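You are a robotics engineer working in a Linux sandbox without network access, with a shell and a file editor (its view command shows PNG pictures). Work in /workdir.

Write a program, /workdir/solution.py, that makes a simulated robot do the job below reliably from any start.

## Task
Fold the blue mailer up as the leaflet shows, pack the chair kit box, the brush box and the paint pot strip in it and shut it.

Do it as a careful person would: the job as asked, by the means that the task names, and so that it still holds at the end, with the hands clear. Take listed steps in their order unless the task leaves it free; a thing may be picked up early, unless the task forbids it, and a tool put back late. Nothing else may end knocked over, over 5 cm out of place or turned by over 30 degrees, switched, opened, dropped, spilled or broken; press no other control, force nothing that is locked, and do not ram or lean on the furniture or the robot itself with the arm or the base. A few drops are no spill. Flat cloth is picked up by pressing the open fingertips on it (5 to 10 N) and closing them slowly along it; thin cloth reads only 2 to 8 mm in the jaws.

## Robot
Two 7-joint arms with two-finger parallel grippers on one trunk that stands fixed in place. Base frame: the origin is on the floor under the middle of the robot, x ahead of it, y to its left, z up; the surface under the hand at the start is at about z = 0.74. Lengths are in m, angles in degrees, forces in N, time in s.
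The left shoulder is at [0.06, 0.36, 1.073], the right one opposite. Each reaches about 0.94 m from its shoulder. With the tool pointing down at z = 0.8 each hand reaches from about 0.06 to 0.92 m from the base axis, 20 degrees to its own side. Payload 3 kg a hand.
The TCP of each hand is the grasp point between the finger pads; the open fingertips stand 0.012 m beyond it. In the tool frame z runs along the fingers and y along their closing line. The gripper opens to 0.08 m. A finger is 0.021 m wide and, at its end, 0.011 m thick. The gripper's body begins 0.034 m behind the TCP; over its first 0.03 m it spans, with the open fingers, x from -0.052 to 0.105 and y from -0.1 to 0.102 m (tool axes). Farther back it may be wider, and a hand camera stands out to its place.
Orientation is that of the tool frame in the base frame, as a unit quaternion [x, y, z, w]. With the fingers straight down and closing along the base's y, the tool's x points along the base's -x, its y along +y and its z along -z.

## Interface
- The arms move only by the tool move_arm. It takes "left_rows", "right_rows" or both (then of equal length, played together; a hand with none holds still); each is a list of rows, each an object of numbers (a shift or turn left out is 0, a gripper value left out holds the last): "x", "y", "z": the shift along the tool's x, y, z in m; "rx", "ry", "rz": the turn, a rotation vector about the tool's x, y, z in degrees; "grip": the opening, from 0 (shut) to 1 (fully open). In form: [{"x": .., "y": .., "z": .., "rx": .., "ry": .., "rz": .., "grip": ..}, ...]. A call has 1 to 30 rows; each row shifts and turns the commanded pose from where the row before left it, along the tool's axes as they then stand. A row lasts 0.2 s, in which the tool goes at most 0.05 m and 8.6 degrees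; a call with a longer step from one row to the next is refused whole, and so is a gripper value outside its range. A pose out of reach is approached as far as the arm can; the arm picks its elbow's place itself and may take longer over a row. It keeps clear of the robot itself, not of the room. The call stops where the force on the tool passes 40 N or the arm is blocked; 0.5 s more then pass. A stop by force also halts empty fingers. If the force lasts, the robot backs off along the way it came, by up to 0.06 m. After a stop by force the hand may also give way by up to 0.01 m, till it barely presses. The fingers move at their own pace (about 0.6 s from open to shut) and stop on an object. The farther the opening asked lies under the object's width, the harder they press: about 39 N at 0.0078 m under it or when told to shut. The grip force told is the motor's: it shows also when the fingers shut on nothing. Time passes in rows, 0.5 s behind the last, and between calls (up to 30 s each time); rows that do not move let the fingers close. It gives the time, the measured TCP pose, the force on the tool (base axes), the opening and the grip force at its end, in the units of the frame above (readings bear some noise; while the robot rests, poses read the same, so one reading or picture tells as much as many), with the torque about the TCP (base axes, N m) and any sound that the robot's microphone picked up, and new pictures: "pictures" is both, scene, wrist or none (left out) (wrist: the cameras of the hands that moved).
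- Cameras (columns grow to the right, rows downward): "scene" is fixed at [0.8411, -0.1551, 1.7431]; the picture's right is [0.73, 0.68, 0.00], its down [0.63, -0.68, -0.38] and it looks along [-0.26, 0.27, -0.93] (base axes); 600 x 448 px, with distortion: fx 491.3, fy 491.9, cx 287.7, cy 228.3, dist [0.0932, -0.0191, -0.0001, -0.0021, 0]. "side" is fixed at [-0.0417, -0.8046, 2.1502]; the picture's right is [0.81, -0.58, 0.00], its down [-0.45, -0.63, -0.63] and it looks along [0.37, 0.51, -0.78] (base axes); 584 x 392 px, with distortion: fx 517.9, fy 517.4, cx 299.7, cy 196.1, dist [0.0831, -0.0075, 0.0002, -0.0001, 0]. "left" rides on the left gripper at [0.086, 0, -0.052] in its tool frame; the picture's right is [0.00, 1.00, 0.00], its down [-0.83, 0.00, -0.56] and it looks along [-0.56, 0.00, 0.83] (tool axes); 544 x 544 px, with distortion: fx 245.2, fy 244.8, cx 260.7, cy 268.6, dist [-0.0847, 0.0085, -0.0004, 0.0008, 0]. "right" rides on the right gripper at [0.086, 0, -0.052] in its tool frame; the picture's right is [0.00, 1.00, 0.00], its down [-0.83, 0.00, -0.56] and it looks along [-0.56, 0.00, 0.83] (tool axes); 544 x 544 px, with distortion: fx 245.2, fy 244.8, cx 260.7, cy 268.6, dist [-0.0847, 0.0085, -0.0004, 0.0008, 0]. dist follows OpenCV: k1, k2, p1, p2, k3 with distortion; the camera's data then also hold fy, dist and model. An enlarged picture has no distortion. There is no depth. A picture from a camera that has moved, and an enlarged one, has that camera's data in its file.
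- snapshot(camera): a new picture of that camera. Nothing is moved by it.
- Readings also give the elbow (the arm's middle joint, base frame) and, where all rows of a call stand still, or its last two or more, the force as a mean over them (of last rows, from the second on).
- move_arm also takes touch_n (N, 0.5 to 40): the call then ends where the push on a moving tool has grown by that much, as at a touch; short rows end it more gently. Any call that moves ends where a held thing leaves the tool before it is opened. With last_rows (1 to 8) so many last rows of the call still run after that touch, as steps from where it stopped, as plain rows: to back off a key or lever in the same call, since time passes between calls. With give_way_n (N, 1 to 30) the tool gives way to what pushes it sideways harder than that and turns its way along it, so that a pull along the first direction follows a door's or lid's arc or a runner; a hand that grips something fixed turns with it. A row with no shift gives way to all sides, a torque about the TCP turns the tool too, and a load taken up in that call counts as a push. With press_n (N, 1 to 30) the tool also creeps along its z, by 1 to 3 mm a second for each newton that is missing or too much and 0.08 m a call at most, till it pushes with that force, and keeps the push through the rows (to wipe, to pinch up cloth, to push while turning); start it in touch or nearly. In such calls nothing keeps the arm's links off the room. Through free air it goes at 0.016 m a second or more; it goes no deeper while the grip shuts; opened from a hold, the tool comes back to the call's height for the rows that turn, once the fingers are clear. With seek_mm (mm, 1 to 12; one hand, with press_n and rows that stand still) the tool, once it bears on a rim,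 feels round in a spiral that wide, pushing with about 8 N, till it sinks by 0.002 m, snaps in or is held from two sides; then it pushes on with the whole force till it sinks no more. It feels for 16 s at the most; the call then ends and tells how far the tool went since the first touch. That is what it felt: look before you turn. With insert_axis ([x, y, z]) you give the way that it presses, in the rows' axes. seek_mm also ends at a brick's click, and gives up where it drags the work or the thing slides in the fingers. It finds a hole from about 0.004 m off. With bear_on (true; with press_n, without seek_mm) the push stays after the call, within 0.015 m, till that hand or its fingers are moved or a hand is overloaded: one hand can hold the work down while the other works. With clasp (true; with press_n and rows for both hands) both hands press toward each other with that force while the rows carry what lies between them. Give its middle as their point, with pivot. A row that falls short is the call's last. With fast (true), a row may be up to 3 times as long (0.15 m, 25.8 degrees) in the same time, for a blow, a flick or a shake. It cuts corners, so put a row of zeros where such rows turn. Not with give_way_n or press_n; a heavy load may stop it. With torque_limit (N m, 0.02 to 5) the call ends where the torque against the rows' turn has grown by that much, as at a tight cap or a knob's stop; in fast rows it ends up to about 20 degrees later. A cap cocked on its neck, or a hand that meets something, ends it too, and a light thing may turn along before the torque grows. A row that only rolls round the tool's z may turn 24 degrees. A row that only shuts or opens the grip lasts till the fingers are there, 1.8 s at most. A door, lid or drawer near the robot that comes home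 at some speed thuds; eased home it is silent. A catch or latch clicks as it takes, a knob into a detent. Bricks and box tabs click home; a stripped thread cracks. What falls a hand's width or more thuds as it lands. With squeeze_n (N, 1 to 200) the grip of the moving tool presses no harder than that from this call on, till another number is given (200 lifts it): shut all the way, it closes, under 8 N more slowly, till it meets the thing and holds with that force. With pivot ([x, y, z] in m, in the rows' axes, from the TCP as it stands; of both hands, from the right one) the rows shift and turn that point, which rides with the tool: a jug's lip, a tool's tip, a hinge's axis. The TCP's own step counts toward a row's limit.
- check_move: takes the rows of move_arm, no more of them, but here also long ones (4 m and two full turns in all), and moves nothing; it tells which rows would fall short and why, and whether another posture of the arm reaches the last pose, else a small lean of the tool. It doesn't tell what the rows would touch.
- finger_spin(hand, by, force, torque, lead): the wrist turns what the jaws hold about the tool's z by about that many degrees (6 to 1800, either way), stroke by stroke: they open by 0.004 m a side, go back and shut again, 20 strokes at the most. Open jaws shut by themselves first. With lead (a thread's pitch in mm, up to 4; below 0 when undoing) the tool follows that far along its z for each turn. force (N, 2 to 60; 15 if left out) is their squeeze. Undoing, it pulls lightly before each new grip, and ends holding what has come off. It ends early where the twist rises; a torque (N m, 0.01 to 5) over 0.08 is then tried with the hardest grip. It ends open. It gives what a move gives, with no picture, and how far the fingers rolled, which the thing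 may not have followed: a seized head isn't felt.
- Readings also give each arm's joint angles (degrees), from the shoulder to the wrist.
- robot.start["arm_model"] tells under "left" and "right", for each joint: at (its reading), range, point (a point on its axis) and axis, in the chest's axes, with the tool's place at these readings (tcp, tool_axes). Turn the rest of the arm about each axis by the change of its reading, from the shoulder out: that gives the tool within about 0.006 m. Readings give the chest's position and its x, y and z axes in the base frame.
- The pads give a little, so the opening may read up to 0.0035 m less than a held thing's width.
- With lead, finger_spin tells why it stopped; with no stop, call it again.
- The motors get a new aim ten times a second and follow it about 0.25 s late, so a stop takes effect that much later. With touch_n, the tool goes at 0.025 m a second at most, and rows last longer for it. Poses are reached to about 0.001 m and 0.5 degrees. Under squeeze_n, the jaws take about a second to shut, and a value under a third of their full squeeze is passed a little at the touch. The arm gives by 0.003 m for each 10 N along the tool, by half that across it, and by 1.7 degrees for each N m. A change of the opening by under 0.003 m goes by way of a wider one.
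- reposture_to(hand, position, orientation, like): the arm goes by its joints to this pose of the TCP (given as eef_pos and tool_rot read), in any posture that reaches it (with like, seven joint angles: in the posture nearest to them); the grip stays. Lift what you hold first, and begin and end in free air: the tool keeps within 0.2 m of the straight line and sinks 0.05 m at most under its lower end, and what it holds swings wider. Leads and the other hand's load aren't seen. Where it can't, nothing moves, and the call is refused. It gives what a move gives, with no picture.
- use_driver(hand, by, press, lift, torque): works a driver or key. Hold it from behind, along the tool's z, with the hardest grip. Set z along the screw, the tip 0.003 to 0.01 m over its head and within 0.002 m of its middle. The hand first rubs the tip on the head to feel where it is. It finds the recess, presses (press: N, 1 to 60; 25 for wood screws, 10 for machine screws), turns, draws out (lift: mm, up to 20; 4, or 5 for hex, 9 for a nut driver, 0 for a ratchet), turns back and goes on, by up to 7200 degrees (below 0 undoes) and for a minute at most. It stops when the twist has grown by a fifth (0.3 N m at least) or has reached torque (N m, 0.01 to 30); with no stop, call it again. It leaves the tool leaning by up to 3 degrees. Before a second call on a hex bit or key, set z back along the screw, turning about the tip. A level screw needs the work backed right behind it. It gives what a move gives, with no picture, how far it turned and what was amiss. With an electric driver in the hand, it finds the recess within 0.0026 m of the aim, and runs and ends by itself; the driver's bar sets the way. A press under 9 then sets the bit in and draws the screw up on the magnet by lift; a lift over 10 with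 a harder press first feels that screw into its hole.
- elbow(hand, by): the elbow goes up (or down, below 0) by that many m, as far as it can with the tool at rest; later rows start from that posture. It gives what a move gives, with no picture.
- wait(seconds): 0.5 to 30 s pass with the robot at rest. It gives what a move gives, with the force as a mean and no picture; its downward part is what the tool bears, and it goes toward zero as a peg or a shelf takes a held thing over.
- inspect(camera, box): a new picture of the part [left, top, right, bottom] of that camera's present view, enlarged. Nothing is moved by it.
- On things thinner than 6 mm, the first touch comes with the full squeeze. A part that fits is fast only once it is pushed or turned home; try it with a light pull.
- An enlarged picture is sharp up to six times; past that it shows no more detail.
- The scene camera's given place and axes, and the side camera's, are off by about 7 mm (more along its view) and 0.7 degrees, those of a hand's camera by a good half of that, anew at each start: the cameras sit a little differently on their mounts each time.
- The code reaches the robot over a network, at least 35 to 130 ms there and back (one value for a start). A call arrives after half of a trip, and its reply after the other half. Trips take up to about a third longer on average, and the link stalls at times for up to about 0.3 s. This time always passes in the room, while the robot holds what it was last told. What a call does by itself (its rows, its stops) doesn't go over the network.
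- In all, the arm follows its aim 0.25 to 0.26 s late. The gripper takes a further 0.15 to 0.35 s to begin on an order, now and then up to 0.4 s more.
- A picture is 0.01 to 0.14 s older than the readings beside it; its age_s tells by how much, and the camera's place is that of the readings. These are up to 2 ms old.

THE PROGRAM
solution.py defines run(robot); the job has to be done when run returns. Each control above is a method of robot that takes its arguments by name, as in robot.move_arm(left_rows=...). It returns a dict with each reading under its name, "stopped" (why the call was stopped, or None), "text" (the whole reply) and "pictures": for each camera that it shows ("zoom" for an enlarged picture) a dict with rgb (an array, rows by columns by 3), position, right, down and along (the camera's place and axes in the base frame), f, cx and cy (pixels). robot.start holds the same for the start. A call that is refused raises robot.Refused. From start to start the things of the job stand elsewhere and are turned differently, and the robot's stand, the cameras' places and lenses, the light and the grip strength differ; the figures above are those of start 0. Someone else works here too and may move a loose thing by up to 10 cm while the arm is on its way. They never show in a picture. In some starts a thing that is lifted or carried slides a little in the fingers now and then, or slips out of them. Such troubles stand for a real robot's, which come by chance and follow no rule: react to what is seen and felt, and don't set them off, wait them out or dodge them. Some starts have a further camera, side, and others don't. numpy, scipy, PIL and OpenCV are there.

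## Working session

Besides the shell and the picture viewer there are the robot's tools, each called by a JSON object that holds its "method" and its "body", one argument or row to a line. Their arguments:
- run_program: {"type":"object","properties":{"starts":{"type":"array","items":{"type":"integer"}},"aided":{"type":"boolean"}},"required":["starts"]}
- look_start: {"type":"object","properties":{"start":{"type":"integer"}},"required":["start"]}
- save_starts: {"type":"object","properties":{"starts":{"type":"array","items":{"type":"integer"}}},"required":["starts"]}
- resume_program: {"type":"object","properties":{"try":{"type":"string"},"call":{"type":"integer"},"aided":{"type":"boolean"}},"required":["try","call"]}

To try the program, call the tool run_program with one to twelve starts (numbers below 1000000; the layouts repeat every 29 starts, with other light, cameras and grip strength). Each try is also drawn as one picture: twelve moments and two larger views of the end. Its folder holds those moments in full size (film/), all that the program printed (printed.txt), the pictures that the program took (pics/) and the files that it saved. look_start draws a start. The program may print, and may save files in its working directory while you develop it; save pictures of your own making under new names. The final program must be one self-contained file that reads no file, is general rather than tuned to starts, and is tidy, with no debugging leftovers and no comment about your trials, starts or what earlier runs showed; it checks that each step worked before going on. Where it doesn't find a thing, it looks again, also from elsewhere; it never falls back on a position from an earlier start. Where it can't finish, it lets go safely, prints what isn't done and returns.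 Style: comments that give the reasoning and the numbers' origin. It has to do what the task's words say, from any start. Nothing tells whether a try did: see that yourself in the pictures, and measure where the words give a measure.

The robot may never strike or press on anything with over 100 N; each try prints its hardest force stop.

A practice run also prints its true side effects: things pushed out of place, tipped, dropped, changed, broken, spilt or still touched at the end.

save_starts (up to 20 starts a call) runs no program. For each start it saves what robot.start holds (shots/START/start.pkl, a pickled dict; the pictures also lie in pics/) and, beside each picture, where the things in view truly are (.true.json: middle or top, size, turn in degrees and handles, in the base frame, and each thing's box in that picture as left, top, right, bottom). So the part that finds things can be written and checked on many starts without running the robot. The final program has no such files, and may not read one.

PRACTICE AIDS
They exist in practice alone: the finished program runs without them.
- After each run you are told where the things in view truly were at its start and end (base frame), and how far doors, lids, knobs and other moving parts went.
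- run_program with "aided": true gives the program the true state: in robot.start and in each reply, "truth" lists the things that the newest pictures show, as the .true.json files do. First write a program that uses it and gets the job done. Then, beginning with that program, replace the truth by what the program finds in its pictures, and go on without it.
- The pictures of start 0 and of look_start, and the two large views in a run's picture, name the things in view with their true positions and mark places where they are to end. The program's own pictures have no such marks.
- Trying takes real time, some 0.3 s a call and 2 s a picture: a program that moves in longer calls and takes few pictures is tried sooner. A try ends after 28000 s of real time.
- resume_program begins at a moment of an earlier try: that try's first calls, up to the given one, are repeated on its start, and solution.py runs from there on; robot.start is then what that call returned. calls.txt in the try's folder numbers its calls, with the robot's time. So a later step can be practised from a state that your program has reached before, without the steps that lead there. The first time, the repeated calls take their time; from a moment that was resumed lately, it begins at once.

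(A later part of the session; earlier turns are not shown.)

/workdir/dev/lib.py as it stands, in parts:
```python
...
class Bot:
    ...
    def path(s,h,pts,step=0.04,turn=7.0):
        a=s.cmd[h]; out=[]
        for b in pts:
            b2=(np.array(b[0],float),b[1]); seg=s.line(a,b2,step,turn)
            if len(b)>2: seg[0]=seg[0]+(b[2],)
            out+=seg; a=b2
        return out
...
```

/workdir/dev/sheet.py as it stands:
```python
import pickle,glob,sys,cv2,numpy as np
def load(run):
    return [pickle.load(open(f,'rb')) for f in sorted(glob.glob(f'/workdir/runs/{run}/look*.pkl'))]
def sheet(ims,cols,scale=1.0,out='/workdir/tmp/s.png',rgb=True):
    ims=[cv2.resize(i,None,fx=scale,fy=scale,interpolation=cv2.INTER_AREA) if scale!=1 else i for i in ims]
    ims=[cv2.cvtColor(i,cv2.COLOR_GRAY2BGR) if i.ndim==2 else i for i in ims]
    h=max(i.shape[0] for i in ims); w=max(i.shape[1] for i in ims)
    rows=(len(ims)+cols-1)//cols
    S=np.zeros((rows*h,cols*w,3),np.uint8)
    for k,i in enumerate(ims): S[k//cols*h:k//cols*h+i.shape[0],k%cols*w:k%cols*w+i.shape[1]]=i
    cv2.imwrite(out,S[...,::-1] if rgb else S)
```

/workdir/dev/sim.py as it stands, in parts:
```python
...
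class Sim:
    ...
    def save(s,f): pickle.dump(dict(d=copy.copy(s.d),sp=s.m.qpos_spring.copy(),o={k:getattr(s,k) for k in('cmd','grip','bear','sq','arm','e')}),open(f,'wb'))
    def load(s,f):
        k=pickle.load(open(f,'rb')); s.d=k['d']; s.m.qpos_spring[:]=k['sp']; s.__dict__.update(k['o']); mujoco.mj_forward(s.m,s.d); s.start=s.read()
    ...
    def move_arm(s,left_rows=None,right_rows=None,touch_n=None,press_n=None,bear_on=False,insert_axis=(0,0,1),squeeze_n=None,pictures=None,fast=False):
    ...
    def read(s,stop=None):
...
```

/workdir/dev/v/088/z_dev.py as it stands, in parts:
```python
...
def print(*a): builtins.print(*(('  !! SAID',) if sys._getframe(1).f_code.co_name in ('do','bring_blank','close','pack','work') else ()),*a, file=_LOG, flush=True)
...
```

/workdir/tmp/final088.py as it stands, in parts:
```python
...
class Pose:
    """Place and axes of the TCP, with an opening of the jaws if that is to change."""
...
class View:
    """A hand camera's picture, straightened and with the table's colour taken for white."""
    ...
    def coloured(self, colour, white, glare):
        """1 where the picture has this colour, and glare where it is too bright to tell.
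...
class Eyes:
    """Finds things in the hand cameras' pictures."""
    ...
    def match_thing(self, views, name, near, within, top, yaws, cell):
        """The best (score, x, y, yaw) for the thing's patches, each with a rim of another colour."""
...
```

{"method": "resume_program", "body": {
  "try": "088_start84",
  "call": 290,
  "aided": true
}}

```text
start 84: the program ran to its end; ended at 570 s after 2 calls; force stops 0; side effects: brush box broken; brush box is still touched; picture: runs/089_start84/film.png
truly, at the start (base frame, m): blue mailer middle [0.544, 0.089, 0.741], turned -100.0 degrees; chair kit box middle [0.699, -0.326, 0.76], turned 44.0 degrees; blue mailer inside top [0.548, 0.089, 0.743], turned -100.0 degrees; brush box middle [0.64, -0.265, 0.76], turned 44.0 degrees; paint pot strip middle [0.587, -0.212, 0.76], turned 44.0 degrees; blue mailer left outer wall middle [0.566, 0.209, 0.741], turned to -0.0 degrees (shut 90.0, open 0.0); blue mailer back wall middle [0.628, 0.074, 0.741], turned to -0.0 degrees (shut 90.0, open 0.0); blue mailer left back ear middle [0.646, 0.18, 0.741], turned to 0.0 degrees (shut 90.0, open 0.0); blue mailer front wall middle [0.461, 0.105, 0.741], turned to -0.0 degrees (shut 90.0, open 0.0); blue mailer left front ear middle [0.482, 0.21, 0.741], turned to -0.0 degrees (shut 90.0, open 0.0); blue mailer left wall top middle [0.573, 0.245, 0.741], turned to -0.0 degrees (shut 90.0, open 0.0); blue mailer left inner wall middle [0.58, 0.281, 0.741], turned to -0.0 degrees (shut 90.0, open 0.0); packing board middle [0.64, -0.265, 0.746], turned 44.0 degrees; blue mailer lid middle [0.71, 0.059, 0.741], turned to -0.0 degrees (shut 90.0, open 0.0); blue mailer left lid wing middle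 [0.728, 0.159, 0.741], turned to 0.0 degrees (shut 90.0, open 0.0); blue mailer right outer wall middle [0.522, -0.031, 0.741], turned to -0.0 degrees (shut 90.0, open 0.0)
truly, at the end (base frame, m): blue mailer middle [0.548, 0.129, 0.741], turned -91.0 degrees; chair kit box middle [0.55, 0.131, 0.751], turned 90.0 degrees; blue mailer inside top [0.552, 0.129, 0.743], turned -91.0 degrees; brush box middle [0.64, -0.265, 0.76], turned 44.0 degrees; paint pot strip middle [0.587, -0.212, 0.76], turned 44.0 degrees; packing board middle [0.64, -0.265, 0.746], turned 44.0 degrees; blue mailer left wall top middle [0.549, 0.214, 0.808], turned to 93.1 degrees (shut 90.0, open 0.0); blue mailer left lid wing middle [0.646, 0.203, 0.847], turned to 93.8 degrees (shut 90.0, open 0.0); blue mailer right back ear middle [0.579, 0.043, 0.776], turned to 89.4 degrees (shut 90.0, open 0.0); blue mailer left front ear middle [0.518, 0.214, 0.775], turned to 89.4 degrees (shut 90.0, open 0.0); blue mailer left outer wall middle [0.549, 0.217, 0.775], turned to 89.5 degrees (shut 90.0, open 0.0); blue mailer right outer wall middle [0.547, 0.04, 0.775], turned to 89.5 degrees (shut 90.0, open 0.0); blue mailer left inner wall middle [0.549, 0.21, 0.776], turned to 86.3 degrees (shut 90.0, open 0.0); blue mailer left back ear middle [0.581, 0.214, 0.776], turned to 89.4 degrees (shut 90.0, open 0.0); blue mailer right wall top middle [0.547, 0.044, 0.808], turned to 92.7 degrees (shut 90.0, open 0.0); blue mailer right lid wing middle [0.645, 0.052, 0.847], turned to 92.7 degrees (shut 90.0, open 0.0)
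truly, parts that move: blue mailer left outer wall turns from 90 (shut) to 0 (open) degrees: -0 at the start, -0.1 to 90.4 on the way, 89.5 at the end; blue mailer back wall turns from 90 (shut) to 0 (open) degrees: -0 at the start, -0 to 134.8 on the way, 84.3 at the end; blue mailer left back ear turns from 90 (shut) to 0 (open) degrees: 0 at the start, -0.5 to 90.3 on the way, 89.4 at the end; blue mailer front wall turns from 90 (shut) to 0 (open) degrees: -0 at the start, -14.8 to 150.8 on the way, 86.3 at the end; blue mailer left front ear turns from 90 (shut) to 0 (open) degrees: -0 at the start, -32.8 to 90 on the way, 89.4 at the end; blue mailer left wall top turns from 90 (shut) to 0 (open) degrees: -0 at the start, -12.7 to 94.6 on the way, 93.1 at the end; blue mailer left inner wall turns from 90 (shut) to 0 (open) degrees: -0 at the start, -31.7 to 112.6 on the way, 86.3 at the end; blue mailer lid turns from 90 (shut) to 0 (open) degrees: -0 at the start, -118.5 to 0.3 on the way, -65.7 at the end
start [0.6402, -0.2658, 0.7744] [-0.4, -0.4, 0.1] 0.0501 0.1 [] [{'name': 'brush box', 'centre': [0.64, -0.265, 0.76], 'size': [0.125, 0.032, 0.016], 'yaw': 44.0, 'tilt': 0, 'foot_top_z': [0.752, 0.768]}]
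grip [0.6397, -0.2653, 0.7743] [-0.2, -0.3, 0.9] 0.027 41.8 [] [{'name': 'brush box', 'centre': [0.64, -0.265, 0.76], 'size': [0.125, 0.032, 0.016], 'yaw': 44.0, 'tilt': 0, 'foot_top_z': [0.752, 0.768]}]
still [0.6397, -0.2653, 0.7743] [-0.1, -0.2, -0.5] 0.0267 42.4 ['heard: crack'] [{'name': 'brush box', 'centre': [0.64, -0.265, 0.76], 'size': [0.125, 0.032, 0.016], 'yaw': 44.0, 'tilt': 0, 'foot_top_z': [0.752, 0.768]}]
```

```bash
cd /workdir; cat > solution.py <<'E'
def run(robot):
    def show(tag, r):
        t=r.get('truth',[])
        if isinstance(t,dict): t=t.get('things',t)
        print(tag, r['time'], r['right_eef_pos'], r['right_contact_force'], r['right_finger_gap'], r['right_grasp_force'], [l for l in r['text'].split('\n') if l.startswith(('heard','stop'))], [(x['centre'],x['yaw'],x['tilt']) for x in t if x['name']=='brush box'])
    show('start', robot.start)
    show('grip', robot.move_arm(right_rows=[{'grip':0.0}], squeeze_n=18))
    show('still', robot.move_arm(right_rows=[{}]*3, pictures='wrist'))
    show('up', robot.move_arm(right_rows=[{'z':-0.015}]*6, pictures='wrist'))
    show('side', robot.move_arm(right_rows=[{'y':0.025}]*4+[{'y':-0.025}]*4, pictures='wrist'))
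    show('down', robot.move_arm(right_rows=[{'z':0.015}]*5+[{'z':0.014}], pictures='wrist'))
    show('open', robot.move_arm(right_rows=[{'grip':38/80}], pictures='wrist'))
    show('open', robot.move_arm(right_rows=[{'grip':50/80}], pictures='wrist'))
    show('grip', robot.move_arm(right_rows=[{'grip':0.0}], pictures='wrist'))
    show('open', robot.move_arm(right_rows=[{'grip':38/80}], pictures='wrist'))
    show('grip', robot.move_arm(right_rows=[{'grip':0.0}], squeeze_n=15, pictures='wrist'))
    show('still', robot.move_arm(right_rows=[{}]*3, pictures='wrist'))
    show('open', robot.move_arm(right_rows=[{'grip':50/80}], pictures='wrist'))
    show('up', robot.move_arm(right_rows=[{'z':-0.015}]*6, pictures='wrist'))
E
```

```text
(no output)
```

{"method": "resume_program", "body": {
  "try": "088_start84",
  "call": 290,
  "aided": true
}}

```text
start 84: the program ran to its end; ended at 588 s after 13 calls; force stops 0; side effects: none; picture: runs/090_start84/film.png
truly, at the start (base frame, m): blue mailer middle [0.544, 0.089, 0.741], turned -100.0 degrees; chair kit box middle [0.699, -0.326, 0.76], turned 44.0 degrees; blue mailer inside top [0.548, 0.089, 0.743], turned -100.0 degrees; brush box middle [0.64, -0.265, 0.76], turned 44.0 degrees; paint pot strip middle [0.587, -0.212, 0.76], turned 44.0 degrees; blue mailer left outer wall middle [0.566, 0.209, 0.741], turned to -0.0 degrees (shut 90.0, open 0.0); blue mailer back wall middle [0.628, 0.074, 0.741], turned to -0.0 degrees (shut 90.0, open 0.0); blue mailer left back ear middle [0.646, 0.18, 0.741], turned to 0.0 degrees (shut 90.0, open 0.0); blue mailer front wall middle [0.461, 0.105, 0.741], turned to -0.0 degrees (shut 90.0, open 0.0); blue mailer left front ear middle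 [0.482, 0.21, 0.741], turned to -0.0 degrees (shut 90.0, open 0.0); blue mailer left wall top middle [0.573, 0.245, 0.741], turned to -0.0 degrees (shut 90.0, open 0.0); blue mailer left inner wall middle [0.58, 0.281, 0.741], turned to -0.0 degrees (shut 90.0, open 0.0); packing board middle [0.64, -0.265, 0.746], turned 44.0 degrees; blue mailer lid middle [0.71, 0.059, 0.741], turned to -0.0 degrees (shut 90.0, open 0.0); blue mailer left lid wing middle [0.728, 0.159, 0.741], turned to 0.0 degrees (shut 90.0, open 0.0); blue mailer right outer wall middle [0.522, -0.031, 0.741], turned to -0.0 degrees (shut 90.0, open 0.0)
truly, at the end (base frame, m): blue mailer middle [0.548, 0.129, 0.741], turned -91.0 degrees; chair kit box middle [0.55, 0.131, 0.751], turned 90.0 degrees; blue mailer inside top [0.552, 0.129, 0.743], turned -91.0 degrees; brush box middle [0.639, -0.265, 0.76], turned 44.0 degrees; paint pot strip middle [0.587, -0.212, 0.76], turned 44.0 degrees; packing board middle [0.64, -0.265, 0.746], turned 44.0 degrees; blue mailer left wall top middle [0.549, 0.214, 0.808], turned to 93.1 degrees (shut 90.0, open 0.0); blue mailer left lid wing middle [0.646, 0.203, 0.847], turned to 93.8 degrees (shut 90.0, open 0.0); blue mailer left front ear middle [0.518, 0.214, 0.775], turned to 89.4 degrees (shut 90.0, open 0.0); blue mailer left outer wall middle [0.549, 0.217, 0.775], turned to 89.5 degrees (shut 90.0, open 0.0); blue mailer right lid wing middle [0.645, 0.052, 0.847], turned to 92.7 degrees (shut 90.0, open 0.0); blue mailer left inner wall middle [0.549, 0.21, 0.776], turned to 86.3 degrees (shut 90.0, open 0.0); blue mailer left back ear middle [0.581, 0.214, 0.776], turned to 89.4 degrees (shut 90.0, open 0.0); blue mailer right back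 ear middle [0.579, 0.043, 0.776], turned to 89.4 degrees (shut 90.0, open 0.0); blue mailer right wall top middle [0.547, 0.044, 0.808], turned to 92.7 degrees (shut 90.0, open 0.0); blue mailer right outer wall middle [0.547, 0.04, 0.775], turned to 89.5 degrees (shut 90.0, open 0.0)
truly, parts that move: blue mailer left outer wall turns from 90 (shut) to 0 (open) degrees: -0 at the start, -0 to 89.5 on the way, 89.5 at the end; blue mailer back wall turns from 90 (shut) to 0 (open) degrees: -0 at the start, -0 to -0 on the way, -0 at the end; blue mailer left back ear turns from 90 (shut) to 0 (open) degrees: 0 at the start, 0 to 89.4 on the way, 89.4 at the end; blue mailer front wall turns from 90 (shut) to 0 (open) degrees: -0 at the start, -0 to -0 on the way, -0 at the end; blue mailer left front ear turns from 90 (shut) to 0 (open) degrees: -0 at the start, -0 to 89.4 on the way, 89.4 at the end; blue mailer left wall top turns from 90 (shut) to 0 (open) degrees: -0 at the start, -0 to 93.1 on the way, 93.1 at the end; blue mailer left inner wall turns from 90 (shut) to 0 (open) degrees: -0 at the start, -0 to 86.3 on the way, 86.3 at the end; blue mailer lid turns from 90 (shut) to 0 (open) degrees: -0 at the start, -0 to -0 on the way, -0 at the end
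start 567.0 [0.6402, -0.2658, 0.7744] [-0.4, -0.4, 0.1] 0.0501 0.1 [] [([0.64, -0.265, 0.76], 44.0, 0)]
grip 568.9 [0.6401, -0.2656, 0.7744] [-0.1, -0.3, 0.9] 0.0307 15.5 [] [([0.64, -0.266, 0.76], 44.0, 0)]
still 570.1 [0.6401, -0.2656, 0.7744] [-0.1, -0.2, -0.5] 0.0307 15.3 [] [([0.64, -0.266, 0.76], 44.0, 0)]
up 571.9 [0.6389, -0.2649, 0.8651] [-0.7, 0.8, -1.0] 0.0307 16.0 [] [([0.639, -0.265, 0.851], 44.0, 0)]
side 574.1 [0.6396, -0.2643, 0.8664] [-0.8, 0.4, -0.2] 0.0307 15.4 [] [([0.64, -0.265, 0.852], 44.0, 0)]
down 575.8 [0.6403, -0.2653, 0.7768] [-0.6, -0.3, -0.5] 0.0307 16.1 [] [([0.64, -0.265, 0.762], 44.0, 0)]
open 578.1 [0.6395, -0.2648, 0.7764] [0.1, 0.7, 0.5] 0.0376 0.1 [] [([0.639, -0.265, 0.76], 44.0, 0)]
open 579.1 [0.6395, -0.2648, 0.7764] [0.1, -0.1, -0.3] 0.0498 0.1 [] [([0.639, -0.265, 0.76], 44.0, 0)]
grip 581.1 [0.6395, -0.2648, 0.7763] [-0.1, -0.6, -0.1] 0.0308 15.4 [] [([0.639, -0.265, 0.76], 44.0, 0)]
open 582.6 [0.6395, -0.2649, 0.7763] [0.2, -0.4, -1.1] 0.0408 0.1 [] [([0.639, -0.265, 0.76], 44.0, 0)]
grip 584.0 [0.6395, -0.2648, 0.7763] [0.3, 0.5, -0.8] 0.0309 11.8 [] [([0.639, -0.265, 0.76], 44.0, 0)]
still 585.1 [0.6395, -0.2648, 0.7763] [0.2, -0.1, -0.6] 0.0309 11.9 [] [([0.639, -0.265, 0.76], 44.0, 0)]
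open 586.3 [0.6395, -0.2648, 0.7763] [0.2, 0.2, -0.1] 0.0498 0.1 [] [([0.639, -0.265, 0.76], 44.0, 0)]
up 588.1 [0.6389, -0.2654, 0.8664] [-0.2, 0.7, -1.6] 0.0498 0.1 [] [([0.639, -0.265, 0.76], 44.0, 0)]
```

```bash
cd /workdir; for s in 74 71 79 65 77; do echo == $s; cat runs/088_start$s/printed.txt; ls runs/088_start$s/pics | grep png | awk -F_ '$1>285' | tr '\n' ' '; echo; done
```

```text
== 74
Stopped, as the lid does not stay down.  Not done: shutting the lid.
286_left.png 312_left.png 313_right.png 328_left.png 333_left.png 334_right.png 349_right.png 358_left.png 359_right.png 364_right.png 366_right.png 368_right.png 374_right.png 375_left.png 382_right.png 385_right.png 387_right.png 389_right.png 395_right.png 396_left.png 402_right.png 404_right.png 407_right.png 409_right.png 415_right.png 416_left.png 422_right.png 424_left.png 425_right.png 445_left.png 446_right.png 454_left.png 455_right.png 462_left.png 463_right.png 471_left.png 472_right.png 
== 71
Sliding the blank: stopped in row 5 (right hand): the force on the tool passed its limit at 40 N (the readings are from after the stop); the commanded pose is now the measured one.
Packing: the brush box is not in the jaws.
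The mailer is folded, packed and shut.
294_left.png 295_right.png 316_left.png 322_left.png 323_right.png 338_right.png 349_left.png 350_right.png 354_right.png 357_right.png 359_right.png 365_right.png 366_left.png 373_right.png 375_right.png 377_right.png 380_right.png 388_right.png 390_right.png 392_right.png 394_right.png 400_right.png 401_left.png 408_right.png 410_right.png 412_right.png 414_right.png 420_right.png 421_left.png 428_right.png 430_left.png 431_right.png 451_left.png 452_right.png 459_left.png 460_right.png 
== 79
Packing: the brush box is not in the jaws.
The mailer is folded, packed and shut.
289_left.png 295_left.png 296_right.png 311_right.png 322_left.png 323_right.png 326_right.png 328_right.png 330_right.png 337_right.png 338_left.png 345_right.png 348_right.png 350_right.png 352_right.png 361_right.png 364_right.png 366_right.png 368_right.png 374_right.png 375_left.png 381_right.png 385_right.png 387_right.png 389_right.png 395_right.png 396_left.png 402_right.png 406_left.png 407_right.png 429_left.png 430_right.png 438_left.png 439_right.png 
== 65
Packing: the brush box has slipped out.
The mailer is folded, packed and shut.
286_right.png 303_right.png 312_left.png 313_right.png 317_right.png 319_right.png 321_right.png 328_right.png 329_left.png 336_right.png 338_right.png 340_right.png 342_right.png 354_right.png 356_right.png 358_right.png 360_right.png 366_right.png 367_left.png 374_right.png 376_right.png 378_right.png 380_right.png 386_right.png 387_left.png 394_right.png 396_left.png 397_right.png 417_left.png 418_right.png 425_left.png 426_right.png 
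== 77
Packing: the chair kit box has slipped out.
Packing: the paint pot strip has slipped out.
The mailer is folded, packed and shut.
289_left.png 294_left.png 295_right.png 310_right.png 320_left.png 321_right.png 325_right.png 327_right.png 329_right.png 340_right.png 343_right.png 345_right.png 347_right.png 353_right.png 354_left.png 362_right.png 364_right.png 366_right.png 368_right.png 374_right.png 375_left.png 382_right.png 384_right.png 386_right.png 388_right.png 399_right.png 401_right.png 403_right.png 405_right.png 412_right.png 413_left.png 419_right.png 421_left.png 422_right.png 442_left.png 443_right.png 451_left.png 452_right.png 
```

```bash
cd /workdir; python3 -c "
from PIL import Image
fs=['364_right','366_right','368_right','374_right','375_left','382_right','402_right','422_right']
W=500
im=Image.new('RGB',(W*4,W*2))
for i,f in enumerate(fs):
    im.paste(Image.open(f'runs/088_start74/pics/{f}.png').resize((W,W)),(W*(i%4),W*(i//4)))
im.save('tmp/a.png')
"; cat dev/vt.py | head -60; cat dev/src/c_vision.py | sed -n 1,110p
```

```text
import sys,time,types; sys.path.insert(0,'/workdir/dev')
from sheet import *
for f in 'a_base b_card c_vision c_eyes d_plan e_job'.split(): exec(compile(open(f'/workdir/dev/src/{f}.py').read(),f,'exec'))
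np.set_printoptions(precision=1, suppress=True, linewidth=200)
import json
def fake(l):
    a=Arms.__new__(Arms); a.frame=ROOM
    if 'reading' in l: a.reading=l['reading']
    else:
        a.reading={}
        for k,(p,R,g) in l['hands'].items():
            n=NAME[k]; a.reading.update({n+'_eef_pos':p/1000,n+'_tool_rot':Rotation.from_matrix(R).as_quat(),n+'_finger_gap':g/1000,n+'_elbow':(0.2,-k*0.3,1.38)})
    return a
def views(l,mounts):
    a=fake(l); return [View(p,s,mounts,arm_balls(a,s,True)+arm_balls(a,-s,False)) for s,p in l['pics'].items()]
def true_frame(T):
    m=T['blue mailer']; A=[];B=[]
    return np.array([m['centre'][0]*1000,m['centre'][1]*1000,m['yaw']])
def true_flat(T):
    # frame of the flat blank from the middles of its panels
    C={'':(0,0),' front wall':(0,-84.25),' back wall':(0,85.05),' lid':(0,168.35),' left outer wall':(-121.75,0),' right outer wall':(121.75,0),' left wall top':(-158.75,0),' right wall top':(158.75,0)}
    A=np.array([c for n,c in C.items() if 'blue mailer'+n in T]); B=np.array([T['blue mailer'+n]['centre'][:2] for n in C if 'blue mailer'+n in T])*1000
    a=(A-A.mean(0))@[1,1j]; b=(B-B.mean(0))@[1,1j]; y=np.angle((b*a.conj()).sum()); o=B.mean(0)@[1,1j]-A.mean(0)@[1,1j]*np.exp(1j*y)
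    return np.array([o.real,o.imag,np.degrees(y)])
def draw(card,v,state,crop=True,zoom=1):
    im=(v.rgb*190*(0.5+0.5*v.seen[...,None])).clip(0,255).astype(np.uint8); im=cv2.resize(im,None,fx=zoom,fy=zoom,interpolation=cv2.INTER_CUBIC)
    w,l,px,way=card.edges(v,state); t,ok=find_edges(v,px,way,2)
    for p,o in zip(px,ok): cv2.circle(im,tuple(((p+0.5)*zoom-0.5).round().astype(int).tolist()),1,(0,255,0) if o else (255,0,0),-1)
    return im[60*zoom:520*zoom,110*zoom:570*zoom].copy() if crop else im
exec(sys.stdin.read())


# ------------------------------------------------------------------------------------ seeing

CAMERA_AT, CAMERA_ALONG = np.array([86.0, 0.0, -52.0]), unit((-0.563, 0.0, 0.826))     # in the tool frame
SIZE = 680           # of a picture once its lens distortion is taken out
BLUE = 0.22          # (b - r) / (b + r) is about 0.45 on the card and under 0.1 on table, board and hands


def camera_pose(eye, target):
    """The hand's pose for a level picture from the eye toward the target, the fingers hanging down."""
    along = unit(target - eye)
    R = axes(along, np.cross(Z, along)) @ axes(CAMERA_ALONG, Y).T
    return Pose(eye - R @ CAMERA_AT, R)


def viewpoint(side, target, azimuth, distance, height):
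    """A camera pose round the target, drawn toward the shoulder as far as the arm's reach needs."""
    for pull in range(0, 400, 15):
        eye = target + (*(distance * np.array(cs(azimuth))), height)
        eye[:2] += pull * unit(SHOULDER[side] - eye[:2])
        pose = camera_pose(eye, target + 0.25 * height * Z)
        if np.linalg.norm(pose.back(WRIST).p[:2] - SHOULDER[side]) < REACH - 40:
            break
    return pose


def arm_balls(arms, side, own):
    """Balls (x, y, z, radius) that cover the fingers, and of the other arm all up to its elbow."""
    hand, gap = arms.measured(side), arms.gap(side)
    balls = [(0, way * (gap / 2 + y), z, r) for way in (-1, 1) for y, z, r in ((5, 3, 15), (9, -12, 15), (15, -27, 17))]
    if not own:
        balls += [(0, y, -62, 42) for y in (-70, -35, 0, 35, 70)] + [(0, 0, z, 58) for z in (-95, -145, -200)]
        balls += [(60, 0, -80, 30), (95, 0, -62, 30)]
    balls = [(*(hand.p + hand.R @ ball[:3]), ball[3]) for ball in balls]
    elbow = 1000 * np.array(arms.reading[NAME[side] + '_elbow'])
    return balls + ([] if own else [(*p, 80) for p in np.linspace(hand.back(WRIST).p, elbow, 7)])


def sample(image, pixels, border=0.0):
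    return ndimage.map_coordinates(image, [pixels[..., 1], pixels[..., 0]], order=1, cval=border)


class View:
    """A hand camera's picture, straightened and with the table's colour taken for white."""

    def __init__(self, picture, side, mounts, balls):
        self.side, self.mounts, self.f = side, mounts, picture['f']
        self.given = 1000 * np.array(picture['position']), np.array([picture[k] for k in ('right', 'down', 'along')])
        lens = np.array([[self.f, 0, picture['cx']], [0, picture.get('fy', self.f), picture['cy']], [0, 0, 1]])
        plain = np.array([[self.f, 0, SIZE / 2], [0, self.f, SIZE / 2], [0, 0, 1]])
        maps = cv2.initUndistortRectifyMap(lens, np.array(picture.get('dist', [0.0] * 5)), None, plain,
                                           (SIZE, SIZE), cv2.CV_32FC1)
        rgb = np.asarray(picture['rgb'], np.float32)
        seen = cv2.erode(cv2.remap(np.ones(rgb.shape[:2], np.uint8), *maps, cv2.INTER_NEAREST), np.ones((7, 7)))
        seen[int(SIZE / 2 + 0.68 * self.f):] = 0         # the hand's own body
        for *centre, radius in balls:
            p = self.local(np.array(centre))
            if p[2] > max(0.5 * radius, 0.4 * np.linalg.norm(p)):
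                cv2.circle(seen, tuple(map(int, self.project(np.array(centre)))),
                           int(self.f * radius * np.linalg.norm(p) / p[2] ** 2), 0, -1)
        self.seen = seen.astype(np.float32)
        rgb = cv2.GaussianBlur(cv2.remap(rgb, *maps, cv2.INTER_CUBIC), (0, 0), 0.6).clip(0)
        pixels = rgb[seen > 0]
        pixels = pixels[(pixels.max(1) < 250) & (pixels.min(1) > 0.7 * pixels.max(1))]
        self.white = np.median(pixels[pixels.min(1) >= np.median(pixels.min(1))], axis=0)
        self.rgb = rgb / self.white
        self.chroma = self.rgb[..., 2] - self.rgb[..., 0]
        self.blue = self.chroma / (self.rgb[..., 2] + self.rgb[..., 0] + 0.06)

    def coloured(self, colour, white, glare):
        """1 where the picture has this colour, and glare where it is too bright to tell.

        A close view shows no table, so the camera's colour of the table is given.
        """
        cast = self.white / white
        hsv = cv2.cvtColor((self.rgb * cast / cast.mean()).astype(np.float32), cv2.COLOR_RGB2HSV)
        hsv[..., 0] = (hsv[..., 0] + 60) % 360 - 60
        within = ((hsv >= COLOURS[colour][0]) & (hsv <= COLOURS[colour][1])).all(2)
        return np.maximum(within, glare * ((self.rgb * self.white).max(2) > 245)).astype(np.float32)

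    def camera(self, mount=None):
        """Place and axes (as rows), put right by the error of the mount: a shift and a turn."""
        mount = self.mounts[self.side] if mount is None else mount
        place, rows = self.given
        return place + mount[:3] @ rows, cv2.Rodrigues(np.radians(mount[3:]))[0] @ rows

    def local(self, points, mount=None):
        place, rows = self.camera(mount)
        return (points - place) @ rows.T

    def project(self, points, mount=None):
        p = self.local(points, mount)
        return SIZE / 2 + self.f * p[..., :2] / np.maximum(p[..., 2:], 1.0)

    def flatten(self, image, xs, ys, z):
        """The image laid out on the level z over the table, x down the rows and y along them."""
        pixels = self.project(np.stack(np.meshgrid(xs, ys, [TABLE + z], indexing='ij'), -1)[:, :, 0])
        return cv2.remap(image, pixels.clip(-9, 2 * SIZE).astype(np.float32), None, cv2.INTER_LINEAR)


class Card:
    """The jointed model of the mailer.  A state is (x, y, yaw) and then each crease's angle."""

    def __init__(self):
        self.names = list(PANELS)
        self.corners = np.zeros((len(PANELS), 10, 3))
        self.walls = np.zeros((len(PANELS), 10, 3))      # each outline as half planes
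        rim = []
        for k, (_, _, _, outline) in enumerate(PANELS.values()):
```

View /workdir/tmp/a.png

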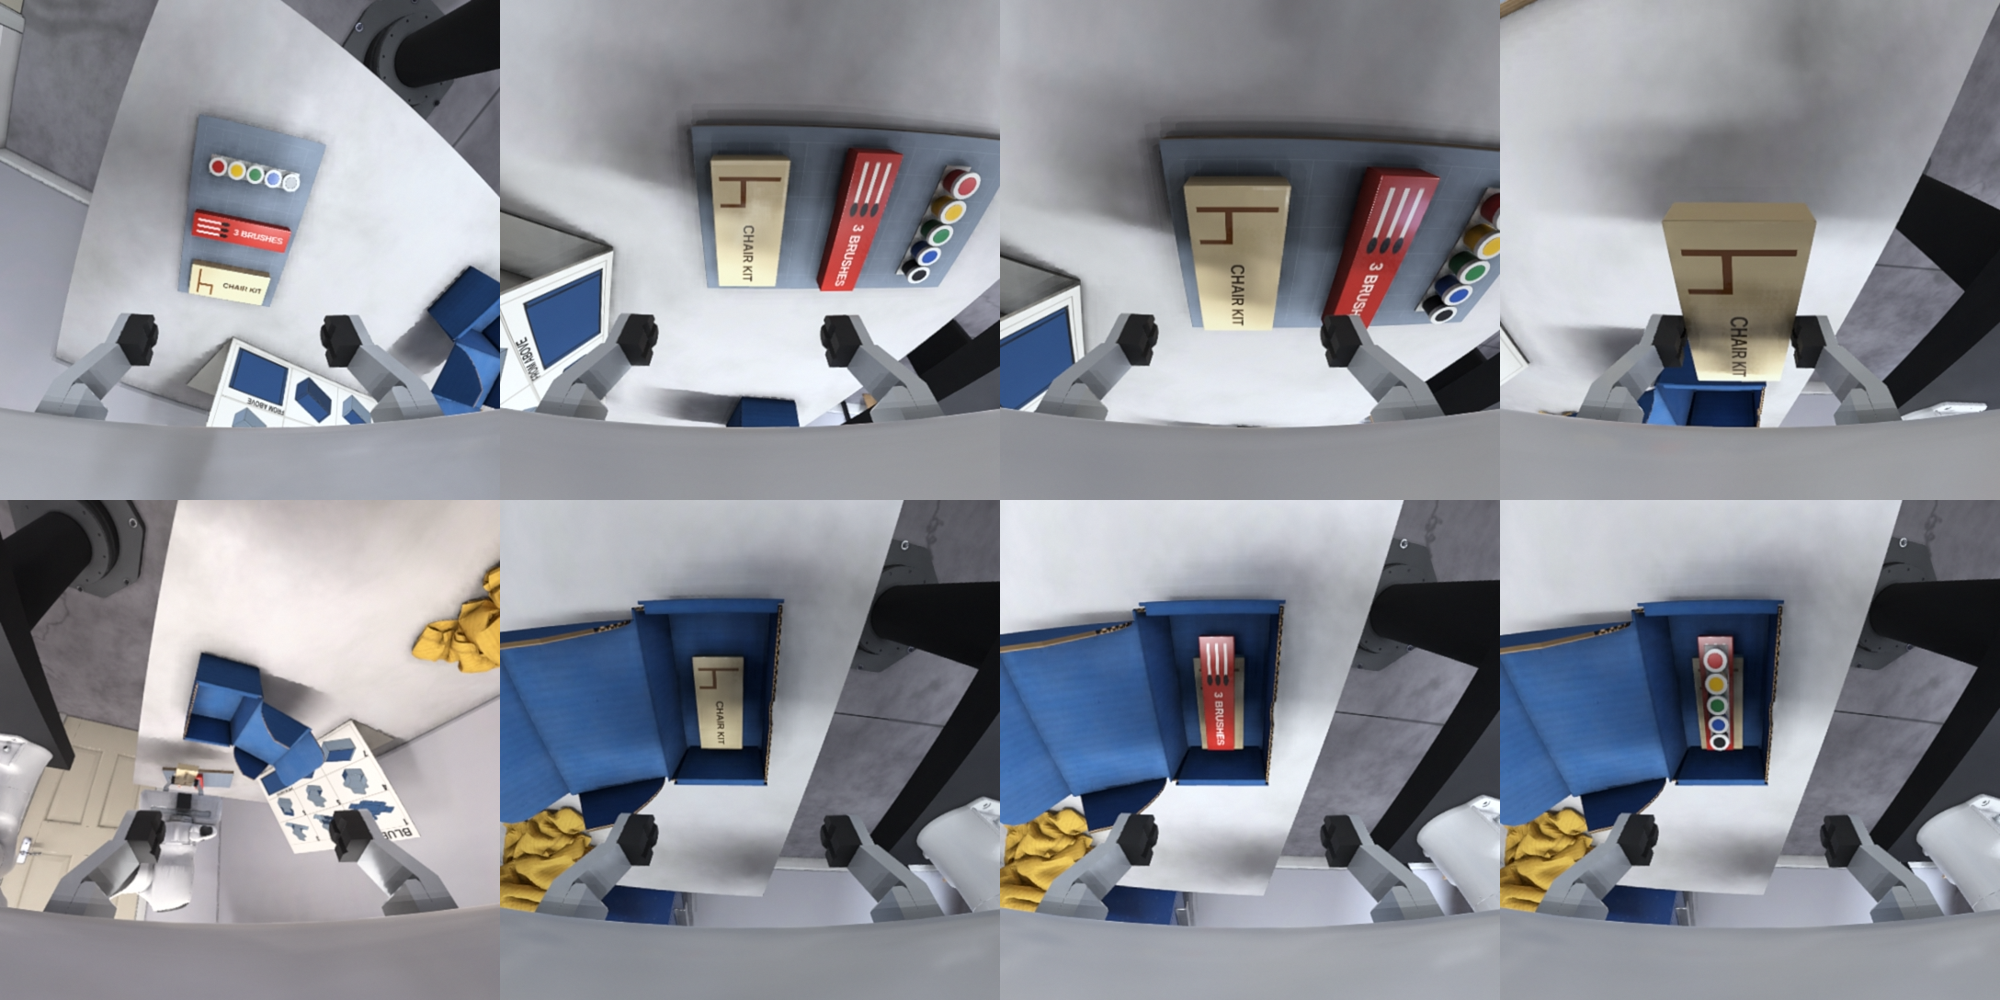

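```bash
cd /workdir; cat > tmp/held.py <<'E'
import glob,os,json,pickle
from PIL import Image
def pic(f):
    p=json.load(open(f[:-3]+'json')); p['rgb']=np.array(Image.open(f).convert('RGB')); return p
def hand_of(p):
    Rc=np.column_stack([p['right'],p['down'],p['along']])
    T=np.column_stack([(0,1,0),np.cross(CAMERA_ALONG,(0,1,0)),CAMERA_ALONG])
    R=Rotation.from_matrix(Rc@T.T).as_matrix()
    return Pose(1000*np.array(p['position'])-R@CAMERA_AT,R)
def mkview(p,gap,mounts):
    h=hand_of(p)
    balls=[(0, way * (gap / 2 + y), z, r) for way in (-1, 1) for y, z, r in ((5, 3, 15), (9, -12, 15), (15, -27, 17))]
    return h,View(p,RIGHT,mounts,[(*(h.p+h.R@b[:3]),b[3]) for b in balls])
def held_pics(run):
    out=[]
    for f in sorted(glob.glob(f'/workdir/runs/{run}/pics/*_right.png')):
        n=int(os.path.basename(f)[:3])
        if n>250 and os.path.exists(f.replace(f'{n:03d}_right',f'{n+1:03d}_left')):
            h=hand_of(json.load(open(f[:-3]+'json')))
            if abs(h.p[2]-855)<6: out.append(f)
    return out
def white(run):
    f=sorted(glob.glob(f'/workdir/runs/{run}/pics/*_right.png'))[1]
    return mkview(pic(f),80,{RIGHT:np.zeros(6)})[1].white
E
python3 dev/vt.py <<'E'
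exec(open('/workdir/tmp/held.py').read())
ims=[]
for run in sorted(os.path.basename(d) for d in glob.glob('/workdir/runs/088_*')):
    e=Eyes(None); e.white[RIGHT]=white(run); o=run
    for f,name in zip(held_pics(run),THINGS):
        h,v=mkview(pic(f),THINGS[name][1]-3,e.mounts)
        yaw=np.degrees(np.arctan2(h.R[1,0],h.R[0,0]))
        top=h.p[2]-TABLE-3
        s,x,y,_=e.match_thing([v],name,h.p[:2],24,top,(yaw,yaw+180),1.0)
        d=(np.array([x,y,0])-h.p*(1,1,0))@h.R
        o+=f' | {name[:5]} {s:.2f} {d[0]:5.1f} {d[1]:5.1f}'
        if name.startswith('chair'):
            m=v.coloured('tan',e.white[RIGHT],0.5)
            ims.append(np.hstack([(v.rgb*190*(0.5+0.5*v.seen[...,None])).clip(0,255).astype(np.uint8)[240:520,240:460],np.repeat((m*255).astype(np.uint8)[240:520,240:460,None],3,2)]))
    print(o)
Image.fromarray(np.vstack([np.hstack(ims[i:i+4]) for i in (0,4,8)])).save('/workdir/tmp/a.png')
E
```

```text
088_start65 | chair 0.43  -1.2   1.9 | brush 0.28  -1.2   1.9 | paint 0.17  -1.2   1.9
088_start68 | chair 0.35  11.0   3.9 | brush 0.25   0.0   2.0 | paint 0.21   2.0  -0.0
088_start71 | chair 0.46  -1.0   3.0 | brush 0.26   0.0   4.0 | paint 0.17   0.0   3.0
088_start74 | chair 0.36  21.6  -4.8 | brush 0.20  -2.9  -1.3 | paint 0.23  -1.0  -0.1
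088_start75 | chair 0.37   0.0   0.0 | brush 0.24  -0.2   2.0 | paint 0.22  -3.2   1.7
088_start77 | chair 0.41   8.6   4.0 | brush 0.23  -2.4   3.8 | paint 0.25   0.9   1.1
088_start78 | chair 0.39   8.0   2.0 | brush 0.24  -4.0   2.0 | paint 0.13   8.0  -1.1
088_start79 | chair 0.41   8.1   3.9 | brush 0.22   1.0   3.0 | paint 0.21   3.0   1.0
088_start81 | chair 0.41  -3.0   2.0 | brush 0.29  -3.0   1.0 | paint 0.23  -5.0   1.0
088_start82 | chair 0.40  13.0  -4.0 | brush 0.20  -4.0   1.0 | paint 0.21  -1.0  -1.0
088_start83 | chair 0.37  14.0  -7.0 | brush 0.23  -6.0  -6.0 | paint 0.20  -1.0  -3.0
088_start84 | chair 0.41  -2.0  -0.0 | brush 0.24  -2.0   1.0 | paint 0.28  -3.0   0.0
```

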